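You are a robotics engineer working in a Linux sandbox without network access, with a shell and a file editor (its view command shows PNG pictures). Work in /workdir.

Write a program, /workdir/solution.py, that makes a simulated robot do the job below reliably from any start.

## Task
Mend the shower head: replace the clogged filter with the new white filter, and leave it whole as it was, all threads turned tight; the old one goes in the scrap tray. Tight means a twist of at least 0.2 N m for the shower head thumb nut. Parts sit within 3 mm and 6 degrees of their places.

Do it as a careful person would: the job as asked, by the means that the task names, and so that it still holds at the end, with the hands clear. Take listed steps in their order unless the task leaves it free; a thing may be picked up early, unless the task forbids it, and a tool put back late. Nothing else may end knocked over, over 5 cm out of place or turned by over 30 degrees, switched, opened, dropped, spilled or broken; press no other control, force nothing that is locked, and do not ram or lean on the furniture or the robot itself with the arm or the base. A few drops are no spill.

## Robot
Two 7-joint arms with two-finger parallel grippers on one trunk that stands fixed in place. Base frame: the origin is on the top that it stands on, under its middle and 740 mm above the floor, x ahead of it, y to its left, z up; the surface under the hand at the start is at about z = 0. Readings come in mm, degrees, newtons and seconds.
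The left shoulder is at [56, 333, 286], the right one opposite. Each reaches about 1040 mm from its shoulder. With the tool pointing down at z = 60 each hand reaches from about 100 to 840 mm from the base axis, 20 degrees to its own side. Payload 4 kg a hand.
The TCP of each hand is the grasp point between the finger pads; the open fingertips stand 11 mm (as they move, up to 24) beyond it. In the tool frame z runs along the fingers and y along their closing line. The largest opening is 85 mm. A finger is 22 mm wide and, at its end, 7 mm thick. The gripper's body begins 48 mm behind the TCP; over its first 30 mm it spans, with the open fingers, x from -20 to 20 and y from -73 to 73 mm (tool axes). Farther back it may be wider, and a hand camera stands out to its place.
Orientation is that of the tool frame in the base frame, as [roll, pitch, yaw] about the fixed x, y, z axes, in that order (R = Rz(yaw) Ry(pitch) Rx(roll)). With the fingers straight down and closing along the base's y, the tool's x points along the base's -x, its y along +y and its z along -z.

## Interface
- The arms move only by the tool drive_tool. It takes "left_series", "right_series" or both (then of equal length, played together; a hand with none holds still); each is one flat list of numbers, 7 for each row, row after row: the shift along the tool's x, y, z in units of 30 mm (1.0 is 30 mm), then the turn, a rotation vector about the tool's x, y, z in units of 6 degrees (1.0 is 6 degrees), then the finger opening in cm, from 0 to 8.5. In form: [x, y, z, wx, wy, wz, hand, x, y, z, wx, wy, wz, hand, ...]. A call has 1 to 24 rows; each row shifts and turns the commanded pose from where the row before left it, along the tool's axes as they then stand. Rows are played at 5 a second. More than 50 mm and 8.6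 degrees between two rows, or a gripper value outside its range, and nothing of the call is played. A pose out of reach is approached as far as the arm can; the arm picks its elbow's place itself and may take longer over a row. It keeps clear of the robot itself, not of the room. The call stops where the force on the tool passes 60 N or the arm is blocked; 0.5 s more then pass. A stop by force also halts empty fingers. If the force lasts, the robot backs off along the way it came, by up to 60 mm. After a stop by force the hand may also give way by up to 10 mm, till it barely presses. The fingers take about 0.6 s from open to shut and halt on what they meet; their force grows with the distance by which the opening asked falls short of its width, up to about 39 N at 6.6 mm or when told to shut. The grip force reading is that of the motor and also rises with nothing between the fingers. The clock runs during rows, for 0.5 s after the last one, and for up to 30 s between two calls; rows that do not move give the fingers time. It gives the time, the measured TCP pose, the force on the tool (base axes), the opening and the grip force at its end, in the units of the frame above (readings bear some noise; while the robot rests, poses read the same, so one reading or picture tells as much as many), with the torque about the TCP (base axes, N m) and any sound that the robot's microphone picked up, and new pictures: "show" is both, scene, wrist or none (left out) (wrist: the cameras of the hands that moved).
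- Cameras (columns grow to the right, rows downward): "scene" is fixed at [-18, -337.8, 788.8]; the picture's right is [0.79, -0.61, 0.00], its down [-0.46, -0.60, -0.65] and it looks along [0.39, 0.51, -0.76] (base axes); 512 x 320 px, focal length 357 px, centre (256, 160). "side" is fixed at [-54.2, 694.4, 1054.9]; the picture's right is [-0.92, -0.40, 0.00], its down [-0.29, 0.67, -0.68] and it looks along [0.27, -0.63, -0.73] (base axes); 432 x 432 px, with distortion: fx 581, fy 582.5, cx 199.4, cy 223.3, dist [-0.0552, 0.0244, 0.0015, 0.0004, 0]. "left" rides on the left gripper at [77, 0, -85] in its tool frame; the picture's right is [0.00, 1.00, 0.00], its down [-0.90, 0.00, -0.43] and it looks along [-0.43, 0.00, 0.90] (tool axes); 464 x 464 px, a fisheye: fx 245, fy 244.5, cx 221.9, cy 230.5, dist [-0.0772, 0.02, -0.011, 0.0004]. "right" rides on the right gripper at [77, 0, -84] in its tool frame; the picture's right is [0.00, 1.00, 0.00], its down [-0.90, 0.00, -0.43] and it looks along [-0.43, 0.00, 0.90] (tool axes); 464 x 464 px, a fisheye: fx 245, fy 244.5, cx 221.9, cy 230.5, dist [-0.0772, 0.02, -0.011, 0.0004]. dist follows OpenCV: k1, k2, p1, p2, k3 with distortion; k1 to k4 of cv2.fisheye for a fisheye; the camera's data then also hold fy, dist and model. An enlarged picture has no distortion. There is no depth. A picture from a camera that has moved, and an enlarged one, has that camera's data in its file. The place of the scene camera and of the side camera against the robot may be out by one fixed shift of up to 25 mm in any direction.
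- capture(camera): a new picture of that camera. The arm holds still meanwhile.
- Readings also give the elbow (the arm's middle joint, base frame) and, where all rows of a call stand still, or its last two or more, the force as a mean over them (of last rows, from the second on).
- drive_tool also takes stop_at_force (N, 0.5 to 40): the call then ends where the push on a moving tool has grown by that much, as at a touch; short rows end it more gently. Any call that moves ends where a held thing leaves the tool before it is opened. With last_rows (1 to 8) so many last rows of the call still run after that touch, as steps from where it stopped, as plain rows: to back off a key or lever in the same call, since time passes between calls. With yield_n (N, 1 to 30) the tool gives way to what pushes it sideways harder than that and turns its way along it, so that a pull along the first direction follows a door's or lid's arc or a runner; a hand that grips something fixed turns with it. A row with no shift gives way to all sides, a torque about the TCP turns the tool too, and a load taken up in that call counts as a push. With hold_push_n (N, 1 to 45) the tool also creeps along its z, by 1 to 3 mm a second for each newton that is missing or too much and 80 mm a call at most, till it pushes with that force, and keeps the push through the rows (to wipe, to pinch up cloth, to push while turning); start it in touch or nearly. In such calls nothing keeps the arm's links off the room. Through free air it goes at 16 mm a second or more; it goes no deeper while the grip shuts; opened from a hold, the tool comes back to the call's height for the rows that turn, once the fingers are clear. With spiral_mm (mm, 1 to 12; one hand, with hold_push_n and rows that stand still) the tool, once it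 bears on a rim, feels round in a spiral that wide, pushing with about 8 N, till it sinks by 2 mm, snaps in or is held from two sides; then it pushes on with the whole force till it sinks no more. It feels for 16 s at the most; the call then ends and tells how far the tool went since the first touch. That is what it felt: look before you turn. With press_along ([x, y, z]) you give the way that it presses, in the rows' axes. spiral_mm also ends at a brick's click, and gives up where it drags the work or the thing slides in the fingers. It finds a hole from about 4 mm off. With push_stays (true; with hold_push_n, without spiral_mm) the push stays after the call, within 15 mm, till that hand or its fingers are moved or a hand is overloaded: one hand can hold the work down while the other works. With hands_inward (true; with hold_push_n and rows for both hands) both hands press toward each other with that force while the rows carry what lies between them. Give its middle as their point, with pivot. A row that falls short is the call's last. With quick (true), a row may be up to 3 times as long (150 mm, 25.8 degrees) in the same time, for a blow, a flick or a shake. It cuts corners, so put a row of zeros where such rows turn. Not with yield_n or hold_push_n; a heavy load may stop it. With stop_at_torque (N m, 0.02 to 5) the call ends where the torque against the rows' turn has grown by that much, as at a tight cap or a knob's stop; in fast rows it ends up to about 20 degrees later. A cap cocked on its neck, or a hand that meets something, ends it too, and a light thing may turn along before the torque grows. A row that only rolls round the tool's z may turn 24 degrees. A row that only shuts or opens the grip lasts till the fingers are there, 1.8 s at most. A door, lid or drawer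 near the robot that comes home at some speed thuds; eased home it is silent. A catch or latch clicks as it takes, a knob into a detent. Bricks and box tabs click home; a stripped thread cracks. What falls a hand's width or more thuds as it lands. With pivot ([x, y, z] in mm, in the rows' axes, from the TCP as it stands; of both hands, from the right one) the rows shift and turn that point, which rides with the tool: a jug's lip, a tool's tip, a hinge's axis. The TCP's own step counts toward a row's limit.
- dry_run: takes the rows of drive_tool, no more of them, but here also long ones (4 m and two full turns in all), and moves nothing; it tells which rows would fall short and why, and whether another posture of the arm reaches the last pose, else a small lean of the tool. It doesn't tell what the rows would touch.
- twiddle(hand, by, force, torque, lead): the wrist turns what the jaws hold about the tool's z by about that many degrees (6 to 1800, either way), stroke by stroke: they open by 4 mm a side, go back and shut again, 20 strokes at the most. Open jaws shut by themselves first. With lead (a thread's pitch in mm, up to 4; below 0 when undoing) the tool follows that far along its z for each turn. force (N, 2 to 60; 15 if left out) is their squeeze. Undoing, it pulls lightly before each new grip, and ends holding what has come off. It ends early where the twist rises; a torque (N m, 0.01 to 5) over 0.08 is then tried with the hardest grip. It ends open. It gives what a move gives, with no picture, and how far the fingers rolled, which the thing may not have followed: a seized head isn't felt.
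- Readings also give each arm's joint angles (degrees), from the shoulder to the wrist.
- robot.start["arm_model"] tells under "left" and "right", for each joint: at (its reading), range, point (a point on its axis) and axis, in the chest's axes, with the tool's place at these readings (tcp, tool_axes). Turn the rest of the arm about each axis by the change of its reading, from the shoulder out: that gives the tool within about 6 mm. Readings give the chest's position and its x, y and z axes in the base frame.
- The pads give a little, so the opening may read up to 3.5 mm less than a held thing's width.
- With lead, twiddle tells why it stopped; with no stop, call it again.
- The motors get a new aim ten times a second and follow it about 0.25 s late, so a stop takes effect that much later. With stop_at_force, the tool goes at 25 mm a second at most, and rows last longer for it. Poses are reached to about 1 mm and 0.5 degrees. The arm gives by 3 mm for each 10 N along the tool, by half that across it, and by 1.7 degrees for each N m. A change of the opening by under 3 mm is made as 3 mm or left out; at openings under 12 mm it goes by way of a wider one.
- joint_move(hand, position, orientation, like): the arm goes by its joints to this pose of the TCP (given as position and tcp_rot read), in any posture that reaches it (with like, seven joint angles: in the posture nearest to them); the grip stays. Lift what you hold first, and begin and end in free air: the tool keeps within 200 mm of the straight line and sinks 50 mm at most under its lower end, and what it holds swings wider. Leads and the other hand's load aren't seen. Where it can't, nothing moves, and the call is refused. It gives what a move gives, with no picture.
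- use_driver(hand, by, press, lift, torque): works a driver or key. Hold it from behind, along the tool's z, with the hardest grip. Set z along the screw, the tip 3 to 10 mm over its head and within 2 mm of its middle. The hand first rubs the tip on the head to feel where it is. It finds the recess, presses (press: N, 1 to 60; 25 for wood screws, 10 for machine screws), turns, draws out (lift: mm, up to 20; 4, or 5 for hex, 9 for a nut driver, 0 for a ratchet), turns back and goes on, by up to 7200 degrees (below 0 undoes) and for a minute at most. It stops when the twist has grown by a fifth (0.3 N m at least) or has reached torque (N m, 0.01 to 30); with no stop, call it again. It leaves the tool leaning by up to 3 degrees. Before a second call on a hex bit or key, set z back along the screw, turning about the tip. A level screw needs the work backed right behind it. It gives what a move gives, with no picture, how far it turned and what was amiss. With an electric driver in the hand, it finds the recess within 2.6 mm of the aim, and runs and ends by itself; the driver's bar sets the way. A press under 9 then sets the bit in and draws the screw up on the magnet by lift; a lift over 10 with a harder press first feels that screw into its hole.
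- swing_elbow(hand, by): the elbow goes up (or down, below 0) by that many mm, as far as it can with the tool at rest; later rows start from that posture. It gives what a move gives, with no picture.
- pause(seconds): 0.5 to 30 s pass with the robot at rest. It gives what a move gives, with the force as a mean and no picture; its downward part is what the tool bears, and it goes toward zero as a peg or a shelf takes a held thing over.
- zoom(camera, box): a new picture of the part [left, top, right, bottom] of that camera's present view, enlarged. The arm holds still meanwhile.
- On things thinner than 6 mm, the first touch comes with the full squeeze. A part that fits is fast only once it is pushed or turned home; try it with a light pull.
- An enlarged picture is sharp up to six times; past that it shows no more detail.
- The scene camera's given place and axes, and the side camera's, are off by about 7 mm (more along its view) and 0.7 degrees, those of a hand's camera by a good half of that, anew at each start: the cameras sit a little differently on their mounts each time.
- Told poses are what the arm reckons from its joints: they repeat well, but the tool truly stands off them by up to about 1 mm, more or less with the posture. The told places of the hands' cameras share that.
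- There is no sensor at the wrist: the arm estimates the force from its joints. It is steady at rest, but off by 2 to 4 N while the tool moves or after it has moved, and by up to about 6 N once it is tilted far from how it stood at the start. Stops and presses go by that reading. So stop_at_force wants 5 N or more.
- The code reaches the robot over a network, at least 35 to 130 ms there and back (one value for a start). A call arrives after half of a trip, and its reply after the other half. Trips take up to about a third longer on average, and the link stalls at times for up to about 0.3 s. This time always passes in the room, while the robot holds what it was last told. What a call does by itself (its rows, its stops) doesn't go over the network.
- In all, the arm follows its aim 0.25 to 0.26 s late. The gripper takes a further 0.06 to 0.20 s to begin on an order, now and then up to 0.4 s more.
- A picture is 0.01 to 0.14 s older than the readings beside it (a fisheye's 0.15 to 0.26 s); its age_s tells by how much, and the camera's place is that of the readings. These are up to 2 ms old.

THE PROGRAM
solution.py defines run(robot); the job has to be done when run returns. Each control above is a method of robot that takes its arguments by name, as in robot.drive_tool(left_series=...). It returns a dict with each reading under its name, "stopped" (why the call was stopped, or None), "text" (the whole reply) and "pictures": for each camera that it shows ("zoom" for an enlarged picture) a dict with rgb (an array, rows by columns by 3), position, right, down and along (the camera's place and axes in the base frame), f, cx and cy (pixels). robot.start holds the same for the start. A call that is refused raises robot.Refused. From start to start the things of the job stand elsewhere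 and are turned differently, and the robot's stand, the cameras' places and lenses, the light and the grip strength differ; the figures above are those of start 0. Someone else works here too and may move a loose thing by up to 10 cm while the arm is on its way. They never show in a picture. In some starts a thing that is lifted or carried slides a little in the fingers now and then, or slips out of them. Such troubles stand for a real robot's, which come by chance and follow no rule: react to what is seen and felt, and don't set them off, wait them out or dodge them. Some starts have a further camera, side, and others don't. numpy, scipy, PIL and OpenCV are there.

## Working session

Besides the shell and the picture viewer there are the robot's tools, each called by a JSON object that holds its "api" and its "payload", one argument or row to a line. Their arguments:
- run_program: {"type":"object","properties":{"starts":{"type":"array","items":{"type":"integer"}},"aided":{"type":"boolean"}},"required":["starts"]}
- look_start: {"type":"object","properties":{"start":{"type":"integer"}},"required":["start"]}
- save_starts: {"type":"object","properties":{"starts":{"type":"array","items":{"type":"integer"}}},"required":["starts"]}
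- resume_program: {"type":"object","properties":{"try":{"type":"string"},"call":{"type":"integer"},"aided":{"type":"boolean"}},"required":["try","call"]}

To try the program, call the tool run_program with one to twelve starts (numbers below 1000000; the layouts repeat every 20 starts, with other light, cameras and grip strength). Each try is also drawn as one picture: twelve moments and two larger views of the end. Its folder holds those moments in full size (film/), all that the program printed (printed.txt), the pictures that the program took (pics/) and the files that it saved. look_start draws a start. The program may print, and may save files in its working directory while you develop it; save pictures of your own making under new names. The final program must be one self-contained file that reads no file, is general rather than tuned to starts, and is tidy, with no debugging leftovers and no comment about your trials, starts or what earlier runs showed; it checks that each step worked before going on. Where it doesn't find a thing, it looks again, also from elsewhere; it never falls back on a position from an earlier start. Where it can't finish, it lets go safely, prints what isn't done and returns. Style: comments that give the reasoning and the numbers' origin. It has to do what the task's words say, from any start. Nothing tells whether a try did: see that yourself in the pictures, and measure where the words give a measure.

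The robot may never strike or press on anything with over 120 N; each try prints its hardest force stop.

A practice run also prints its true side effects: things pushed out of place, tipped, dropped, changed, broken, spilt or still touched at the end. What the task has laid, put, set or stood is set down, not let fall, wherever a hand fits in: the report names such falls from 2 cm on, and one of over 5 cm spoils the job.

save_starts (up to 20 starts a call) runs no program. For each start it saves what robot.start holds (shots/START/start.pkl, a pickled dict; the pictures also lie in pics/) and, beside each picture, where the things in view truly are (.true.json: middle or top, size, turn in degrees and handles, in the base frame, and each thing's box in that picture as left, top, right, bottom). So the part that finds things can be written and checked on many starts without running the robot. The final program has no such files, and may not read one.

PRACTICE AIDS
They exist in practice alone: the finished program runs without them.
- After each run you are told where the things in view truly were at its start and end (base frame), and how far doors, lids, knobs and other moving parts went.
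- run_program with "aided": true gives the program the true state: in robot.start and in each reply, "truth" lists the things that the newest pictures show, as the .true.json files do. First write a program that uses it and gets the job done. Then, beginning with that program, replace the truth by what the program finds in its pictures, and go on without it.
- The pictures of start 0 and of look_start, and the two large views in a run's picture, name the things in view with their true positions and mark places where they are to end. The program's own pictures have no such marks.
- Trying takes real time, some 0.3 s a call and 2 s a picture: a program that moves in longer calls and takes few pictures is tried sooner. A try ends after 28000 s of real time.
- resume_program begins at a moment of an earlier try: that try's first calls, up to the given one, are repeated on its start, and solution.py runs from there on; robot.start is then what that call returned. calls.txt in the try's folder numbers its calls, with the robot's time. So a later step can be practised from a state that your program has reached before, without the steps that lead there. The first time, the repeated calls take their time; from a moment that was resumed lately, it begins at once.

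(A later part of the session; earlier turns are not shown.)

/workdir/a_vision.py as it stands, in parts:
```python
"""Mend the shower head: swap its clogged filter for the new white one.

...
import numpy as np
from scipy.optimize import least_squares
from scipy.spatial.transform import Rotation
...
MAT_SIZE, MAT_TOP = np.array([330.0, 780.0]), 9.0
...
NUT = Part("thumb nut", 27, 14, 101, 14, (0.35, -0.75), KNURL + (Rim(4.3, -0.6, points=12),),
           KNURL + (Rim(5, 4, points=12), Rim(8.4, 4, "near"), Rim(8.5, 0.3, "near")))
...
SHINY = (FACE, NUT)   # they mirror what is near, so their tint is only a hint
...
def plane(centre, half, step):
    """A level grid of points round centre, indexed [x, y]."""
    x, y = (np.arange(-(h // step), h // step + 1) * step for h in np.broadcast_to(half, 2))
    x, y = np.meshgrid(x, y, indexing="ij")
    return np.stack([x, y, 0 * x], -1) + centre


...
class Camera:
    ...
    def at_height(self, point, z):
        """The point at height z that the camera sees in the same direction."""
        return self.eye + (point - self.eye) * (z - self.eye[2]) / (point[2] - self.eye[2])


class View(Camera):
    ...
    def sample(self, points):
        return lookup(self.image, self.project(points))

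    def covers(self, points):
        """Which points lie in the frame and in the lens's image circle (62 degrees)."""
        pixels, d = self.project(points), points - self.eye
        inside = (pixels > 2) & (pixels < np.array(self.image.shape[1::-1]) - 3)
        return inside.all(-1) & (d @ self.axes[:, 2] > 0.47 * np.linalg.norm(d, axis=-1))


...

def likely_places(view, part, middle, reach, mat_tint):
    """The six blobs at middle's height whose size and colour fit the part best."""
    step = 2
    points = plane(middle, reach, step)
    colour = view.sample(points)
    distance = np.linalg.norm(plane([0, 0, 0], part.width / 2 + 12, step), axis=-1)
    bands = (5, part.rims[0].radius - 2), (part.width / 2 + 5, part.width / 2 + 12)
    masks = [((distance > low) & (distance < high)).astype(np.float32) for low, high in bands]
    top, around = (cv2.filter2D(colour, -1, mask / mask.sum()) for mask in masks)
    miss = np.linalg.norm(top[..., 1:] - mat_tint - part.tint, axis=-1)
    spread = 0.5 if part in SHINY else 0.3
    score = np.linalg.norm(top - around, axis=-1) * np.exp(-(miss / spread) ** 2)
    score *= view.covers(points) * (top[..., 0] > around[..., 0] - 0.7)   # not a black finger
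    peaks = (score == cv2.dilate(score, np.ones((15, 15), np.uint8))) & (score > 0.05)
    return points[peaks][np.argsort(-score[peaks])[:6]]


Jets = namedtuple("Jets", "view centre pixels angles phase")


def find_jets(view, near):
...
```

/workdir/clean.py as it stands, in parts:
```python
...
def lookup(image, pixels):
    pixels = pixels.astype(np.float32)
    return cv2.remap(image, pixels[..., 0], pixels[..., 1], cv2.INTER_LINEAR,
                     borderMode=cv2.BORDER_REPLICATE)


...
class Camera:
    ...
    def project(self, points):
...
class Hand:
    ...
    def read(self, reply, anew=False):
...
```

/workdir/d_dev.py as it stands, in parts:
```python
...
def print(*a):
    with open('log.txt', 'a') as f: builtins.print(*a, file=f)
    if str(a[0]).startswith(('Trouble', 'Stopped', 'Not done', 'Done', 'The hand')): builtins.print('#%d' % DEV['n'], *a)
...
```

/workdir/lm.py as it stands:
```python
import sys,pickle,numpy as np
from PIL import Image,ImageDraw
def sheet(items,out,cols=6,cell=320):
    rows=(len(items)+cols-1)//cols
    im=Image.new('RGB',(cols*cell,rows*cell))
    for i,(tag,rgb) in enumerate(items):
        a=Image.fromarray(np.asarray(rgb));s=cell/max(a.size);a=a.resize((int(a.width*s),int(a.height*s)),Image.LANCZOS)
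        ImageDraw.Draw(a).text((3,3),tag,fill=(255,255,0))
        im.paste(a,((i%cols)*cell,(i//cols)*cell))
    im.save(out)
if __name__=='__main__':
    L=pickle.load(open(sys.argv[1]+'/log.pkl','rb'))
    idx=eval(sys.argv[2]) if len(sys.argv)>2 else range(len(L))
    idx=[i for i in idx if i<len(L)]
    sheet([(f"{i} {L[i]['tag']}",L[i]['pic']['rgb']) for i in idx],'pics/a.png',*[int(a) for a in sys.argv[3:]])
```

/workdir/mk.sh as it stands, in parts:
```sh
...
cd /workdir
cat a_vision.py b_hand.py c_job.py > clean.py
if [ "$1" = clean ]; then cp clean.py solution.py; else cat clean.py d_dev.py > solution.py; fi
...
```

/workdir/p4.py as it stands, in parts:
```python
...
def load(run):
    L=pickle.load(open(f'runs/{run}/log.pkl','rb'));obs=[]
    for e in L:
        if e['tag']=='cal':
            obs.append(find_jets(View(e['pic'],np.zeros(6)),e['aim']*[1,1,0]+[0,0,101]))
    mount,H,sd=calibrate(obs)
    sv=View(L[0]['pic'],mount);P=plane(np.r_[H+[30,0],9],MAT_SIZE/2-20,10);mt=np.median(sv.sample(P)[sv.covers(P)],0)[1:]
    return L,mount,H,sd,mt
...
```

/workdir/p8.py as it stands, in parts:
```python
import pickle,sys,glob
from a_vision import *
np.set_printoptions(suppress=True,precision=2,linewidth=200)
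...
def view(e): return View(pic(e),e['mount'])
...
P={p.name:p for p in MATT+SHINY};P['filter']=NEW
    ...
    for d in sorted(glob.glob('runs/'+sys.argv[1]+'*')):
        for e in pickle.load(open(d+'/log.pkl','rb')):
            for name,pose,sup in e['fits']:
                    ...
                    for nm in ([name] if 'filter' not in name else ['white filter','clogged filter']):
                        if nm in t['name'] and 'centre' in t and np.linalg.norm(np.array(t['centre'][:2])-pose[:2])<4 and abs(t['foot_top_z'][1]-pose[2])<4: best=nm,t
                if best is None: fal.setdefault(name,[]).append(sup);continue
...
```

View /workdir/pics/a.png

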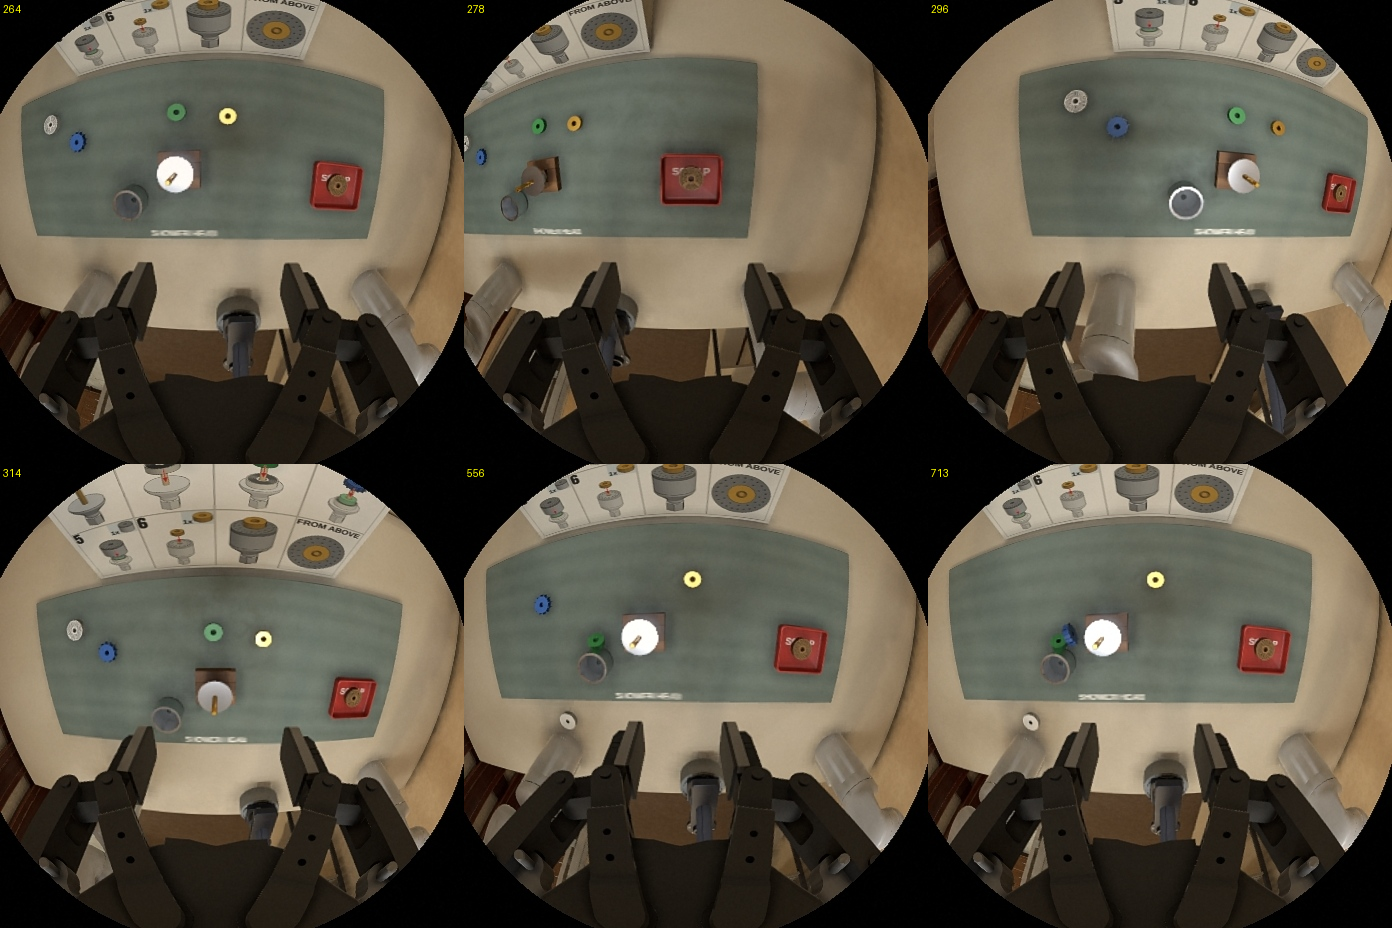

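```bash
cd /workdir && cp a_vision.py old/a_vision_017.py && python3 - <<'EOF'
s=open('a_vision.py').read()
old=s[s.index('def likely_places'):s.index('Jets = ')]
new='''def likely_places(view, part, middle, reach, mat_tint):
    """Blobs at middle's height, in the order in which their size and colour fit the part."""
    step = 2
    points = plane(middle, reach, step)
    colour = view.sample(points)
    # A median over 120 mm keeps the mat's edges and broad shadows, and nothing that lies on it.
    ground = cv2.resize(median_filter(colour[::4, ::4], (15, 15, 1)), colour.shape[1::-1])
    odd = np.linalg.norm((colour - ground) * [0.5, 1, 1], axis=-1)
    odd = np.minimum(odd, 0.3) * (colour[..., 0] > ground[..., 0] - 0.9)   # not a black finger
    distance = np.linalg.norm(plane([0, 0, 0], part.width / 2, step), axis=-1)
    disc = ((distance > 5) & (distance < part.width / 2)) * np.cos(distance / part.width * 2)
    weighted = cv2.filter2D(np.dstack([odd, odd[..., None] * colour[..., 1:]]), -1, disc / disc.sum())
    tint = weighted[..., 1:] / (weighted[..., :1] + 1e-6) - mat_tint
    miss = np.linalg.norm(tint - part.tint, axis=-1) / (0.5 if part in SHINY else 0.3)
    score = weighted[..., 0] * np.exp(-miss ** 2) * view.covers(points)
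    peaks = (score == cv2.dilate(score, np.ones((15, 15), np.uint8))) & (score > 0.03)
    return points[peaks][np.argsort(-score[peaks])]


'''
s=s.replace(old,new).replace('from scipy.optimize import','from scipy.ndimage import median_filter\nfrom scipy.optimize import')
open('a_vision.py','w').write(s)
EOF
cat > p23.py <<'EOF'
# rank of the true part among survey candidates, old and new scoring
from p8 import *
import importlib.util,time
sp=importlib.util.spec_from_file_location('o','old/a_vision_017.py');O=importlib.util.module_from_spec(sp);sp.loader.exec_module(O)
st={}
for d in sorted(glob.glob('runs/01[1367]*')):
    L=[e for e in pickle.load(open(d+'/log.pkl','rb')) if e['pic'].get('model')=='fisheye' and e['at'][2]>300 and e['mat'] is not None]
    seen=set()
    for e in L:
        T={t['name'].replace('shower head ',''):t for t in e['truth'] if 'centre' in t}
        key=(tuple(np.round(e['at'],-1)),tuple((k,tuple(t['centre'])) for k,t in sorted(T.items()) if k in P))
        if key in seen: continue
        seen.add(key);v=view(e);mat=e['mat']
        mt=e['tint']
        if mt is None:
            pts=plane(mat,MAT_SIZE/2-20,10);mt=np.median(v.sample(pts)[v.covers(pts)],0)[1:]
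        tops={k:np.r_[t['centre'][:2],t['foot_top_z'][1]] for k,t in T.items() if k in P}
        for name,t in T.items():
            if name not in P: continue
            part=P[name];head=e['head'] is None and part is NUT
            if t['foot_top_z'][0]>30 and not head: continue
            if not v.covers(tops[name][None])[0]: continue
            level=101 if head else 9+part.height
            known=[] if head else [v.at_height(p,level) for k,p in tops.items() if k!=name]+([v.at_height(np.r_[T['body']['centre'][:2],61],level)] if 'body' in T else [])
            tgt=v.at_height(np.array(t['centre'],float) if t['tilt'] not in(0,180) else tops[name],level)
            row=[]
            for M in (O,sys.modules['a_vision']):
                pp=[q for q in M.MATT+M.SHINY if q.name==name][0]
                c=M.likely_places(v,pp,np.r_[mat[:2]-([0,0] if head or M is O else [30,0]),level],MAT_SIZE/2+(0 if head else 20 if M is O else [50,80]),mt)
                if M is not O: c=[p for p in c if all(np.linalg.norm(p-k)>20 for k in known) and np.linalg.norm(p[:2]-[56,333])>240]
                dist=[np.linalg.norm(p-tgt) for p in c]
                r=next((i for i,x in enumerate(dist) if x<14),9);row+=[min(r,9),dist[r] if r<len(dist) and r<9 else np.nan]
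            st.setdefault((name,'head' if head else 'up' if t['tilt']<5 else 'fallen'),[]).append(row)
            if row[2]>1 : print(d,e['n'],name,t['centre'],t['tilt'],e['at'],row)
for k in sorted(st):
    a=np.array(st[k]);print(k,len(a),'old',np.bincount(a[:,0].astype(int),minlength=10),'%.1f'%np.nanmax(a[:,1]),'new',np.bincount(a[:,2].astype(int),minlength=10),'%.1f'%np.nanmax(a[:,3]))
EOF
time python3 p23.py 2>&1 | tail -70
```

```text
runs/011_start4 353 spray face [368.0, 221.0, 37.0] 90 [ 330.9 -100.5  329.5] [9, nan, 9, nan]
runs/011_start4 353 clogged filter [311.0, -120.0, 19.0] 0 [ 330.9 -100.5  329.5] [2, np.float64(2.005909449446698), 2, np.float64(4.000864737440925)]
runs/011_start4 373 spray face [368.0, 221.0, 37.0] 90 [430.1 160.2 330.2] [9, nan, 9, nan]
runs/011_start7 5 white filter [415.0, -55.0, 15.0] 0 [330.  100.  329.9] [0, np.float64(1.4142135623730951), 3, np.float64(1.4142135623730951)]
runs/013_start21 243 white filter [362.0, 107.0, 15.0] 0 [325.8 150.5 330.6] [0, np.float64(3.1622776601683795), 3, np.float64(3.1622776601683795)]
runs/013_start24 206 spray face [434.0, 209.0, 29.0] 0 [325.5 100.1 330.3] [1, np.float64(3.1622776601683795), 3, np.float64(1.4142135623730951)]
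runs/013_start28 275 spray face [439.0, 204.0, 29.0] 0 [329.8  95.  330.5] [1, np.float64(1.4142135623730951), 2, np.float64(5.0990195135927845)]
runs/013_start28 465 spray face [439.0, 204.0, 29.0] 0 [330.1  94.6 329.9] [0, np.float64(1.4142135623730951), 2, np.float64(1.4142135623730951)]
runs/013_start31 5 white filter [416.0, -36.0, 15.0] 0 [330.1  50.1 330.1] [0, np.float64(2.828427124746185), 3, np.float64(2.828427124746185)]
runs/017_start20 14 white filter [257.0, 88.0, 15.0] 0 [330.2  39.9 330.3] [0, np.float64(1.0), 3, np.float64(1.0)]
runs/017_start20 14 spray face [441.0, 160.0, 29.0] 0 [330.2  39.9 330.3] [1, np.float64(1.0), 3, np.float64(1.0)]
runs/017_start20 61 spray face [441.0, 160.0, 29.0] 0 [330.3  39.5 329.9] [1, np.float64(1.0), 9, nan]
runs/017_start20 111 spray face [446.0, 164.0, 29.0] 0 [330.4  39.7 330.2] [1, np.float64(2.0), 3, np.float64(2.0)]
runs/017_start20 159 spray face [446.0, 164.0, 29.0] 0 [329.9  39.3 330. ] [1, np.float64(2.0), 5, np.float64(0.0)]
runs/017_start20 260 spray face [277.0, 199.0, 29.0] 180 [329.9  39.8 330.1] [9, nan, 9, nan]
runs/017_start20 296 white filter [449.0, 380.0, 15.0] 0 [330.1 260.7 330.3] [0, np.float64(3.605551275463989), 2, np.float64(3.0)]
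runs/017_start20 296 spray face [277.0, 199.0, 29.0] 180 [330.1 260.7 330.3] [9, nan, 5, np.float64(13.038404810405298)]
runs/017_start20 314 white filter [449.0, 380.0, 15.0] 0 [430.1 100.8 330. ] [5, np.float64(1.0), 2, np.float64(3.0)]
runs/017_start20 314 spray face [277.0, 199.0, 29.0] 180 [430.1 100.8 330. ] [9, nan, 9, nan]
runs/017_start20 314 thumb nut [419.0, 31.0, 16.0] 0 [430.1 100.8 330. ] [3, np.float64(4.242640687119285), 2, np.float64(5.830951894845301)]
runs/017_start20 411 white filter [144.0, 296.0, 6.0] 180 [329.6  39.3 330.2] [9, nan, 9, nan]
runs/017_start20 411 spray face [277.0, 199.0, 29.0] 180 [329.6  39.3 330.2] [9, nan, 9, nan]
runs/017_start20 429 white filter [144.0, 296.0, 6.0] 180 [ 330.  -160.5  328.9] [9, nan, 9, nan]
runs/017_start20 429 spray face [277.0, 199.0, 29.0] 180 [ 330.  -160.5  328.9] [9, nan, 3, np.float64(1.4142135623730951)]
runs/017_start20 443 white filter [144.0, 296.0, 6.0] 180 [330.6 260.2 330.2] [9, nan, 9, nan]
runs/017_start20 443 spray face [277.0, 199.0, 29.0] 180 [330.6 260.2 330.2] [9, nan, 6, np.float64(13.038404810405298)]
runs/017_start20 461 white filter [144.0, 296.0, 6.0] 180 [430.2 100.  330.2] [9, nan, 9, nan]
runs/017_start20 461 spray face [277.0, 199.0, 29.0] 180 [430.2 100.  330.2] [9, nan, 9, nan]
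runs/017_start20 556 white filter [144.0, 296.0, 6.0] 180 [330.1  39.6 330.4] [9, nan, 9, nan]
runs/017_start20 556 spray face [277.0, 199.0, 29.0] 180 [330.1  39.6 330.4] [9, nan, 9, nan]
runs/017_start20 576 white filter [144.0, 296.0, 6.0] 180 [ 330.2 -159.7  330.1] [9, nan, 9, nan]
runs/017_start20 576 spray face [277.0, 199.0, 29.0] 180 [ 330.2 -159.7  330.1] [9, nan, 8, np.float64(1.4142135623730951)]
runs/017_start20 592 white filter [144.0, 296.0, 6.0] 180 [329.9 260.7 330.5] [9, nan, 9, nan]
runs/017_start20 592 spray face [277.0, 199.0, 29.0] 180 [329.9 260.7 330.5] [9, nan, 2, np.float64(13.038404810405298)]
runs/017_start20 602 white filter [144.0, 296.0, 6.0] 180 [430.3 100.8 330. ] [9, nan, 9, nan]
runs/017_start20 602 spray face [277.0, 199.0, 29.0] 180 [430.3 100.8 330. ] [9, nan, 9, nan]
runs/017_start20 713 white filter [144.0, 296.0, 6.0] 180 [329.6  39.4 329.6] [9, nan, 9, nan]
runs/017_start20 713 spray face [277.0, 199.0, 29.0] 180 [329.6  39.4 329.6] [9, nan, 9, nan]
runs/017_start20 739 white filter [144.0, 296.0, 6.0] 180 [ 329.5 -160.1  330. ] [9, nan, 9, nan]
runs/017_start20 739 spray face [277.0, 199.0, 29.0] 180 [ 329.5 -160.1  330. ] [9, nan, 3, np.float64(3.1622776601683795)]
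runs/017_start20 755 white filter [144.0, 296.0, 6.0] 180 [330.4 260.1 329.6] [9, nan, 9, nan]
runs/017_start20 755 spray face [277.0, 199.0, 29.0] 180 [330.4 260.1 329.6] [9, nan, 2, np.float64(13.92838827718412)]
runs/017_start20 777 white filter [144.0, 296.0, 6.0] 180 [431.1 100.6 330.2] [9, nan, 9, nan]
runs/017_start20 777 flow limiter [318.0, 196.0, 24.0] 50 [431.1 100.6 330.2] [0, np.float64(12.110688748235857), 9, nan]
runs/017_start20 777 spray face [277.0, 199.0, 29.0] 180 [431.1 100.6 330.2] [9, nan, 9, nan]
runs/017_start20 777 thumb nut [419.0, 31.0, 16.0] 0 [431.1 100.6 330.2] [3, np.float64(5.0990195135927845), 3, np.float64(3.1622776601683795)]
runs/017_start20 899 white filter [144.0, 296.0, 6.0] 180 [330.2  40.3 329.4] [9, nan, 9, nan]
runs/017_start20 899 spray face [277.0, 199.0, 29.0] 180 [330.2  40.3 329.4] [9, nan, 6, np.float64(11.40175425099138)]
runs/017_start20 936 white filter [144.0, 296.0, 6.0] 180 [329.5  39.2 329.9] [9, nan, 9, nan]
runs/017_start20 936 spray face [277.0, 199.0, 29.0] 180 [329.5  39.2 329.9] [9, nan, 9, nan]
runs/017_start20 946 white filter [144.0, 296.0, 6.0] 180 [ 329.5 -160.5  328.7] [9, nan, 9, nan]
runs/017_start20 946 spray face [277.0, 199.0, 29.0] 180 [ 329.5 -160.5  328.7] [9, nan, 9, nan]
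runs/017_start20 956 white filter [144.0, 296.0, 6.0] 180 [330.4 260.2 330.1] [9, nan, 9, nan]
runs/017_start20 956 spray face [277.0, 199.0, 29.0] 180 [330.4 260.2 330.1] [9, nan, 2, np.float64(13.92838827718412)]
runs/017_start20 966 white filter [144.0, 296.0, 6.0] 180 [430.4 100.  330.3] [9, nan, 9, nan]
runs/017_start20 966 flow limiter [318.0, 196.0, 24.0] 50 [430.4 100.  330.3] [0, np.float64(9.272686764838909), 9, nan]
runs/017_start20 966 spray face [277.0, 199.0, 29.0] 180 [430.4 100.  330.3] [9, nan, 9, nan]
runs/017_start20 966 thumb nut [421.0, 30.0, 16.0] 0 [430.4 100.  330.3] [4, np.float64(4.123105625617661), 3, np.float64(6.708203932499369)]
('clogged filter', 'up') 37 old [30  2  5  0  0  0  0  0  0  0] 4.4 new [36  0  1  0  0  0  0  0  0  0] 6.8
('flow limiter', 'fallen') 13 old [13  0  0  0  0  0  0  0  0  0] 13.9 new [10  1  0  0  0  0  0  0  0  2] 13.3
('flow limiter', 'up') 18 old [18  0  0  0  0  0  0  0  0  0] 13.9 new [18  0  0  0  0  0  0  0  0  0] 7.1
('spray face', 'fallen') 26 old [ 1  2  0  0  0  0  0  0  0 23] 12.0 new [ 2  2  3  2  0  1  2  0  1 13] 13.9
('spray face', 'up') 11 old [ 1 10  0  0  0  0  0  0  0  0] 3.2 new [2 2 2 3 0 1 0 0 0 1] 5.1
('swirl wheel', 'fallen') 9 old [9 0 0 0 0 0 0 0 0 0] 8.6 new [9 0 0 0 0 0 0 0 0 0] 5.5
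('swirl wheel', 'up') 23 old [11  1  0  0  0  0  0  0  0 11] 13.9 new [23  0  0  0  0  0  0  0  0  0] 5.1
('thumb nut', 'fallen') 1 old [1 0 0 0 0 0 0 0 0 0] 5.4 new [1 0 0 0 0 0 0 0 0 0] 5.4
('thumb nut', 'head') 24 old [22  1  1  0  0  0  0  0  0  0] 7.6 new [21  3  0  0  0  0  0  0  0  0] 11.4
('thumb nut', 'up') 36 old [30  1  2  2  1  0  0  0  0  0] 9.1 new [30  3  1  2  0  0  0  0  0  0] 8.1
('white filter', 'fallen') 17 old [ 0  0  0  0  0  0  0  0  0 17] nan new [ 0  0  0  0  0  0  0  0  0 17] nan
('white filter', 'up') 49 old [47  1  0  0  0  1  0  0  0  0] 8.9 new [37  6  2  4  0  0  0  0  0  0] 8.9
real	0m30.947s
user	0m29.349s
sys	0m1.424s
```

```bash
cd /workdir && cat > p24.py <<'EOF'
from p8 import *
from lm import sheet
it=[]
for d,n,name in eval(sys.argv[1]):
    e=[e for e in pickle.load(open(f'runs/{d}/log.pkl','rb')) if e['n']==n][0];v=view(e);part=P[name];mat=e['mat'];mt=e['tint']
    mid=np.r_[mat[:2]-[30,0],9+part.height];reach=MAT_SIZE/2+[50,80]
    pts=plane(mid,reach,2);im=np.ascontiguousarray(lookup(v.told['rgb'],v.project(pts)))
    for i,p in enumerate(likely_places(v,part,mid,reach,mt)[:12]):
        q=((p-pts[0,0])/2).astype(int);cv2.putText(im,str(i),(q[1]-4,q[0]+4),0,.45,(255,0,255),1)
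    colour=v.sample(pts);ground = cv2.resize(median_filter(colour[::4, ::4], (15, 15, 1)), colour.shape[1::-1])
    odd = np.linalg.norm((colour - ground) * [0.5, 1, 1], axis=-1)
    it.append((str(n),np.vstack([im,np.dstack([np.clip(odd/.3*255,0,255).astype(np.uint8)]*3)])))
sheet(it,'pics/a.png',3,600)
EOF
python3 p24.py "[('017_start20',260,'spray face'),('017_start20',296,'spray face'),('017_start20',314,'spray face'),('011_start4',353,'spray face'),('017_start20',61,'spray face'),('011_start7',5,'white filter')]"
```

```text
Traceback (most recent call last):
  File "/workdir/p24.py", line 8, in <module>
    for i,p in enumerate(likely_places(v,part,mid,reach,mt)[:12]):
                         ~~~~~~~~~~~~~^^^^^^^^^^^^^^^^^^^^^
  File "/workdir/a_vision.py", line 186, in likely_places
    tint = weighted[..., 1:] / (weighted[..., :1] + 1e-6) - mat_tint
           ~~~~~~~~~~~~~~~~~~~~~~~~~~~~~~~~~~~~~~~~~~~~~~~^~~~~~~~~~
TypeError: unsupported operand type(s) for -: 'float' and 'NoneType'
```

View /workdir/pics/a.png

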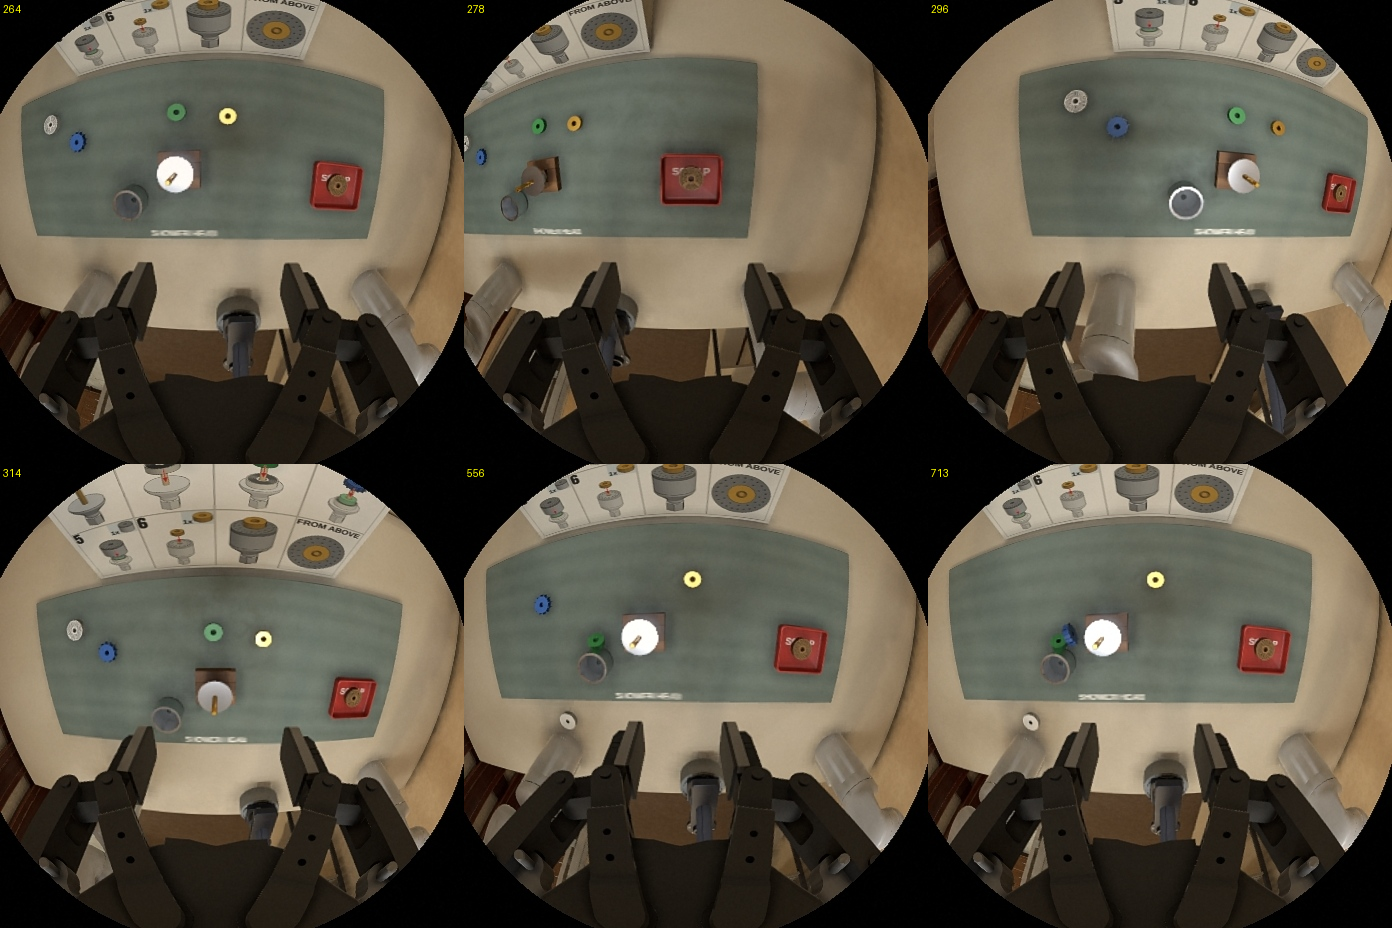

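```bash
cd /workdir && python3 p24.py "[('017_start20',260,'spray face'),('017_start20',296,'spray face'),('017_start20',314,'spray face'),('011_start4',353,'spray face'),('017_start20',61,'spray face'),('017_start20',14,'white filter')]"
```

```text
(no output)
```

View /workdir/pics/a.png

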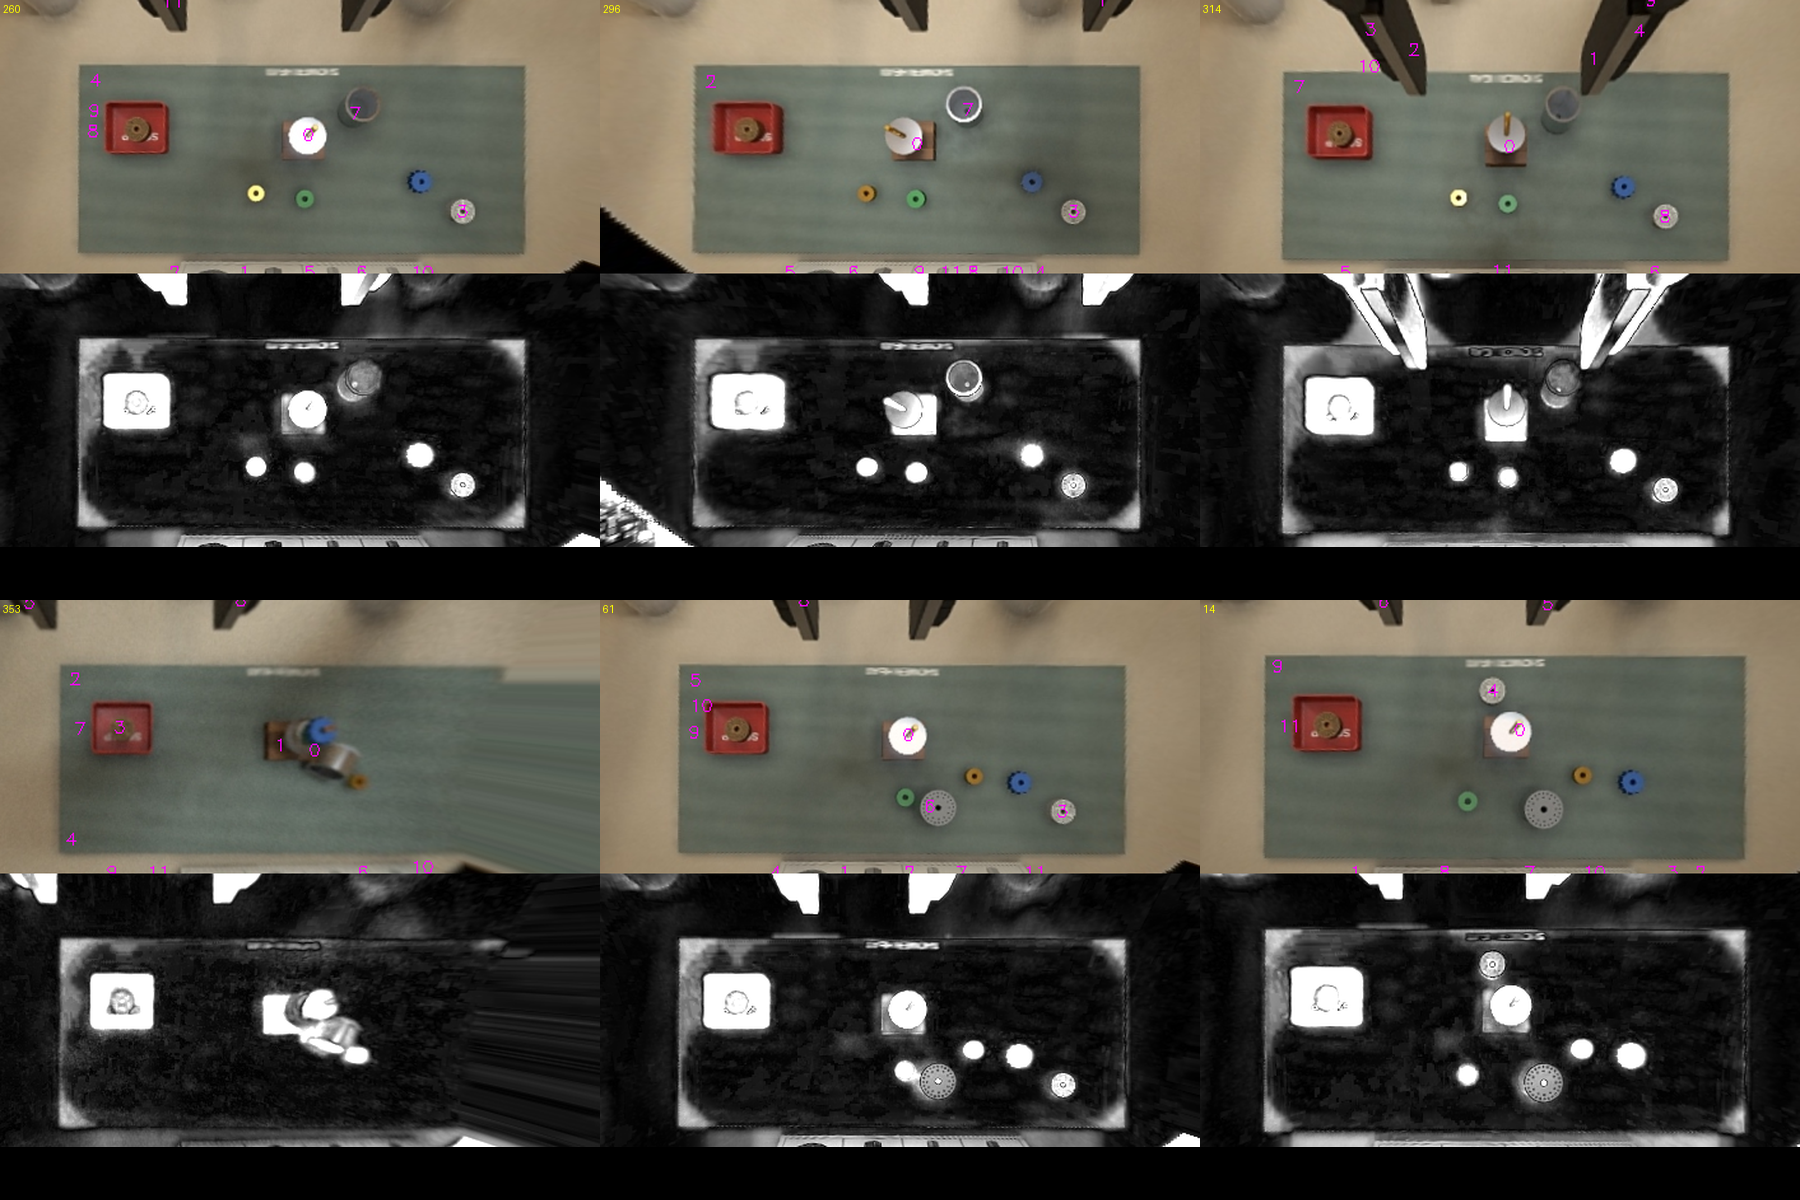

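```bash
cd /workdir && python3 - <<'EOF'
s=open('a_vision.py').read()
old=s[s.index('def likely_places'):s.index('Jets = ')]
new='''def likely_places(view, part, level, mat, mat_tint):
    """Where the part's top may be at that level, by the size and colour of blobs; best first."""
    step = 2
    points = plane(mat - [45, 0, 0], MAT_SIZE / 2 + [40, 80], step)   # short of the leaflet
    beyond = (abs(points - mat)[..., :2] - MAT_SIZE / 2).max(-1)
    # The fingers fill the picture from about 30 rows under its middle.
    seen = view.covers(points) & (view.project(points)[..., 1] < view.told["cy"] + 22)
    colour = view.sample(points)
    odd = np.zeros_like(colour)
    for ground in (seen & (beyond < -6), seen & (beyond > 10)):   # the mat and the bench
        odd[ground] = colour[ground] - np.median(colour[ground], 0)
    odd -= cv2.resize(median_filter(odd[::4, ::4], (15, 15, 1)), odd.shape[1::-1])   # broad shade
    odd = np.minimum(np.linalg.norm(odd * [0.5, 1, 1], axis=-1, keepdims=True), 0.3)
    radius = part.width / 2 * (view.eye[2] - MAT_TOP) / (view.eye[2] - level)
    disc = np.cos(np.minimum(np.linalg.norm(plane(0, radius, step), axis=-1) / radius, 1) ** 2 * np.pi / 2)
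    sums = cv2.filter2D(np.dstack([odd, odd * colour[..., 1:]]), -1, disc / disc.sum())
    miss = np.linalg.norm(sums[..., 1:] / (sums[..., :1] + 1e-6) - mat_tint - part.tint, axis=-1)
    score = sums[..., 0] * np.exp(-(miss / (0.5 if part in SHINY else 0.3)) ** 2)
    peaks = (score == cv2.dilate(score, np.ones((15, 15), np.uint8))) & (score > 0.03)
    return [view.at_height(point, level) for point in points[peaks][np.argsort(-score[peaks])]]


'''
s=s.replace(old,new)
open('a_vision.py','w').write(s)
s=open('p23.py').read()
s=s.replace("c=M.likely_places(v,pp,np.r_[mat[:2]-([0,0] if head or M is O else [30,0]),level],MAT_SIZE/2+(0 if head else 20 if M is O else [50,80]),mt)","c=M.likely_places(v,pp,np.r_[mat[:2],level],MAT_SIZE/2+(0 if head else 20),mt) if M is O else M.likely_places(v,pp,level,mat,mt)")
s=s.replace("if not v.covers(tops[name][None])[0]: continue","if not v.covers(tops[name][None])[0] or np.linalg.norm(tops[name][:2]-[56,333])<240: continue").replace("x<14","x<18")
s=s.replace("t['tilt'],e['at'],row)","t['tilt'],e['at'],np.array(row))")
open('p23.py','w').write(s)
s=open('p24.py').read()
s=s.replace("mid=np.r_[mat[:2]-[30,0],9+part.height]","mid=np.r_[mat[:2]-[30,0],9+part.height]").replace("likely_places(v,part,mid,reach,mt)","likely_places(v,part,9+part.height,mat,mt)")
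s=s[:s.index("    colour=v.sample")]+"    it.append((str(n),im))\nsheet(it,'pics/a.png',3,600)\n"
open('p24.py','w').write(s)
EOF
python3 p23.py 2>&1 | tail -50
```

```text
runs/011_start4 353 clogged filter [311.0, -120.0, 19.0] 0 [ 330.9 -100.5  329.5] [2.   2.01 2.   0.78]
runs/017_start20 260 spray face [277.0, 199.0, 29.0] 180 [329.9  39.8 330.1] [ 9. nan  9. nan]
runs/017_start20 278 spray face [277.0, 199.0, 29.0] 180 [ 329.6 -160.7  328.3] [9.    nan 2.   0.67]
runs/017_start20 296 spray face [277.0, 199.0, 29.0] 180 [330.1 260.7 330.3] [ 9. nan  9. nan]
runs/017_start20 314 spray face [277.0, 199.0, 29.0] 180 [430.1 100.8 330. ] [ 9. nan  9. nan]
runs/017_start20 411 spray face [277.0, 199.0, 29.0] 180 [329.6  39.3 330.2] [ 9. nan  9. nan]
runs/017_start20 429 spray face [277.0, 199.0, 29.0] 180 [ 330.  -160.5  328.9] [9.    nan 2.   5.85]
runs/017_start20 429 clogged filter [312.0, -170.0, 19.0] 0 [ 330.  -160.5  328.9] [2.   2.96 2.   0.87]
runs/017_start20 443 spray face [277.0, 199.0, 29.0] 180 [330.6 260.2 330.2] [ 9. nan  9. nan]
runs/017_start20 461 spray face [277.0, 199.0, 29.0] 180 [430.2 100.  330.2] [ 9. nan  9. nan]
runs/017_start20 576 spray face [277.0, 199.0, 29.0] 180 [ 330.2 -159.7  330.1] [ 9.     nan  2.   12.27]
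runs/017_start20 576 clogged filter [312.0, -170.0, 19.0] 0 [ 330.2 -159.7  330.1] [2.   2.96 2.   0.87]
runs/017_start20 592 spray face [277.0, 199.0, 29.0] 180 [329.9 260.7 330.5] [ 9. nan  9. nan]
runs/017_start20 602 swirl wheel [399.0, 311.0, 15.0] 0 [430.3 100.8 330. ] [ 0.   14.21  9.     nan]
runs/017_start20 602 spray face [277.0, 199.0, 29.0] 180 [430.3 100.8 330. ] [ 9. nan  9. nan]
runs/017_start20 602 thumb nut [419.0, 31.0, 16.0] 0 [430.3 100.8 330. ] [2.   7.07 2.   4.56]
runs/017_start20 739 flow limiter [318.0, 196.0, 24.0] 50 [ 329.5 -160.1  330. ] [ 0.   11.35  9.     nan]
runs/017_start20 739 spray face [277.0, 199.0, 29.0] 180 [ 329.5 -160.1  330. ] [ 9.     nan  3.   10.72]
runs/017_start20 755 spray face [277.0, 199.0, 29.0] 180 [330.4 260.1 329.6] [ 9. nan  9. nan]
runs/017_start20 777 spray face [277.0, 199.0, 29.0] 180 [431.1 100.6 330.2] [ 9. nan  9. nan]
runs/017_start20 777 thumb nut [419.0, 31.0, 16.0] 0 [431.1 100.6 330.2] [3.   5.1  2.   4.49]
runs/017_start20 946 spray face [277.0, 199.0, 29.0] 180 [ 329.5 -160.5  328.7] [ 9.     nan  2.   12.34]
runs/017_start20 956 spray face [277.0, 199.0, 29.0] 180 [330.4 260.2 330.1] [ 9. nan  9. nan]
runs/017_start20 966 spray face [277.0, 199.0, 29.0] 180 [430.4 100.  330.3] [ 9. nan  9. nan]
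runs/017_start20 966 thumb nut [421.0, 30.0, 16.0] 0 [430.4 100.  330.3] [4.   4.12 2.   3.59]
('clogged filter', 'up') 37 old [30  2  5  0  0  0  0  0  0  0] 4.4 new [31  3  3  0  0  0  0  0  0  0] 8.2
('flow limiter', 'fallen') 13 old [13  0  0  0  0  0  0  0  0  0] 13.9 new [12  0  0  0  0  0  0  0  0  1] 15.9
('flow limiter', 'up') 18 old [18  0  0  0  0  0  0  0  0  0] 13.9 new [18  0  0  0  0  0  0  0  0  0] 15.7
('spray face', 'fallen') 26 old [ 1  2  0  0  0  0  0  0  0 23] 12.0 new [ 7  2  4  1  0  0  0  0  0 12] 16.1
('spray face', 'up') 11 old [ 1 10  0  0  0  0  0  0  0  0] 3.2 new [10  1  0  0  0  0  0  0  0  0] 13.9
('swirl wheel', 'fallen') 9 old [9 0 0 0 0 0 0 0 0 0] 8.6 new [9 0 0 0 0 0 0 0 0 0] 4.3
('swirl wheel', 'up') 23 old [20  1  0  0  0  0  0  0  0  2] 17.3 new [21  1  0  0  0  0  0  0  0  1] 18.0
('thumb nut', 'fallen') 1 old [1 0 0 0 0 0 0 0 0 0] 5.4 new [1 0 0 0 0 0 0 0 0 0] 4.6
('thumb nut', 'head') 24 old [22  1  1  0  0  0  0  0  0  0] 7.6 new [22  2  0  0  0  0  0  0  0  0] 7.6
('thumb nut', 'up') 36 old [30  1  2  2  1  0  0  0  0  0] 9.1 new [30  3  3  0  0  0  0  0  0  0] 7.3
('white filter', 'up') 49 old [47  1  0  0  0  1  0  0  0  0] 8.9 new [43  6  0  0  0  0  0  0  0  0] 9.2
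```

```bash
cd /workdir && python3 p24.py "[('017_start20',260,'spray face'),('017_start20',296,'spray face'),('017_start20',314,'spray face'),('011_start4',353,'spray face'),('017_start20',602,'swirl wheel'),('017_start20',14,'white filter')]"
```

```text
(no output)
```

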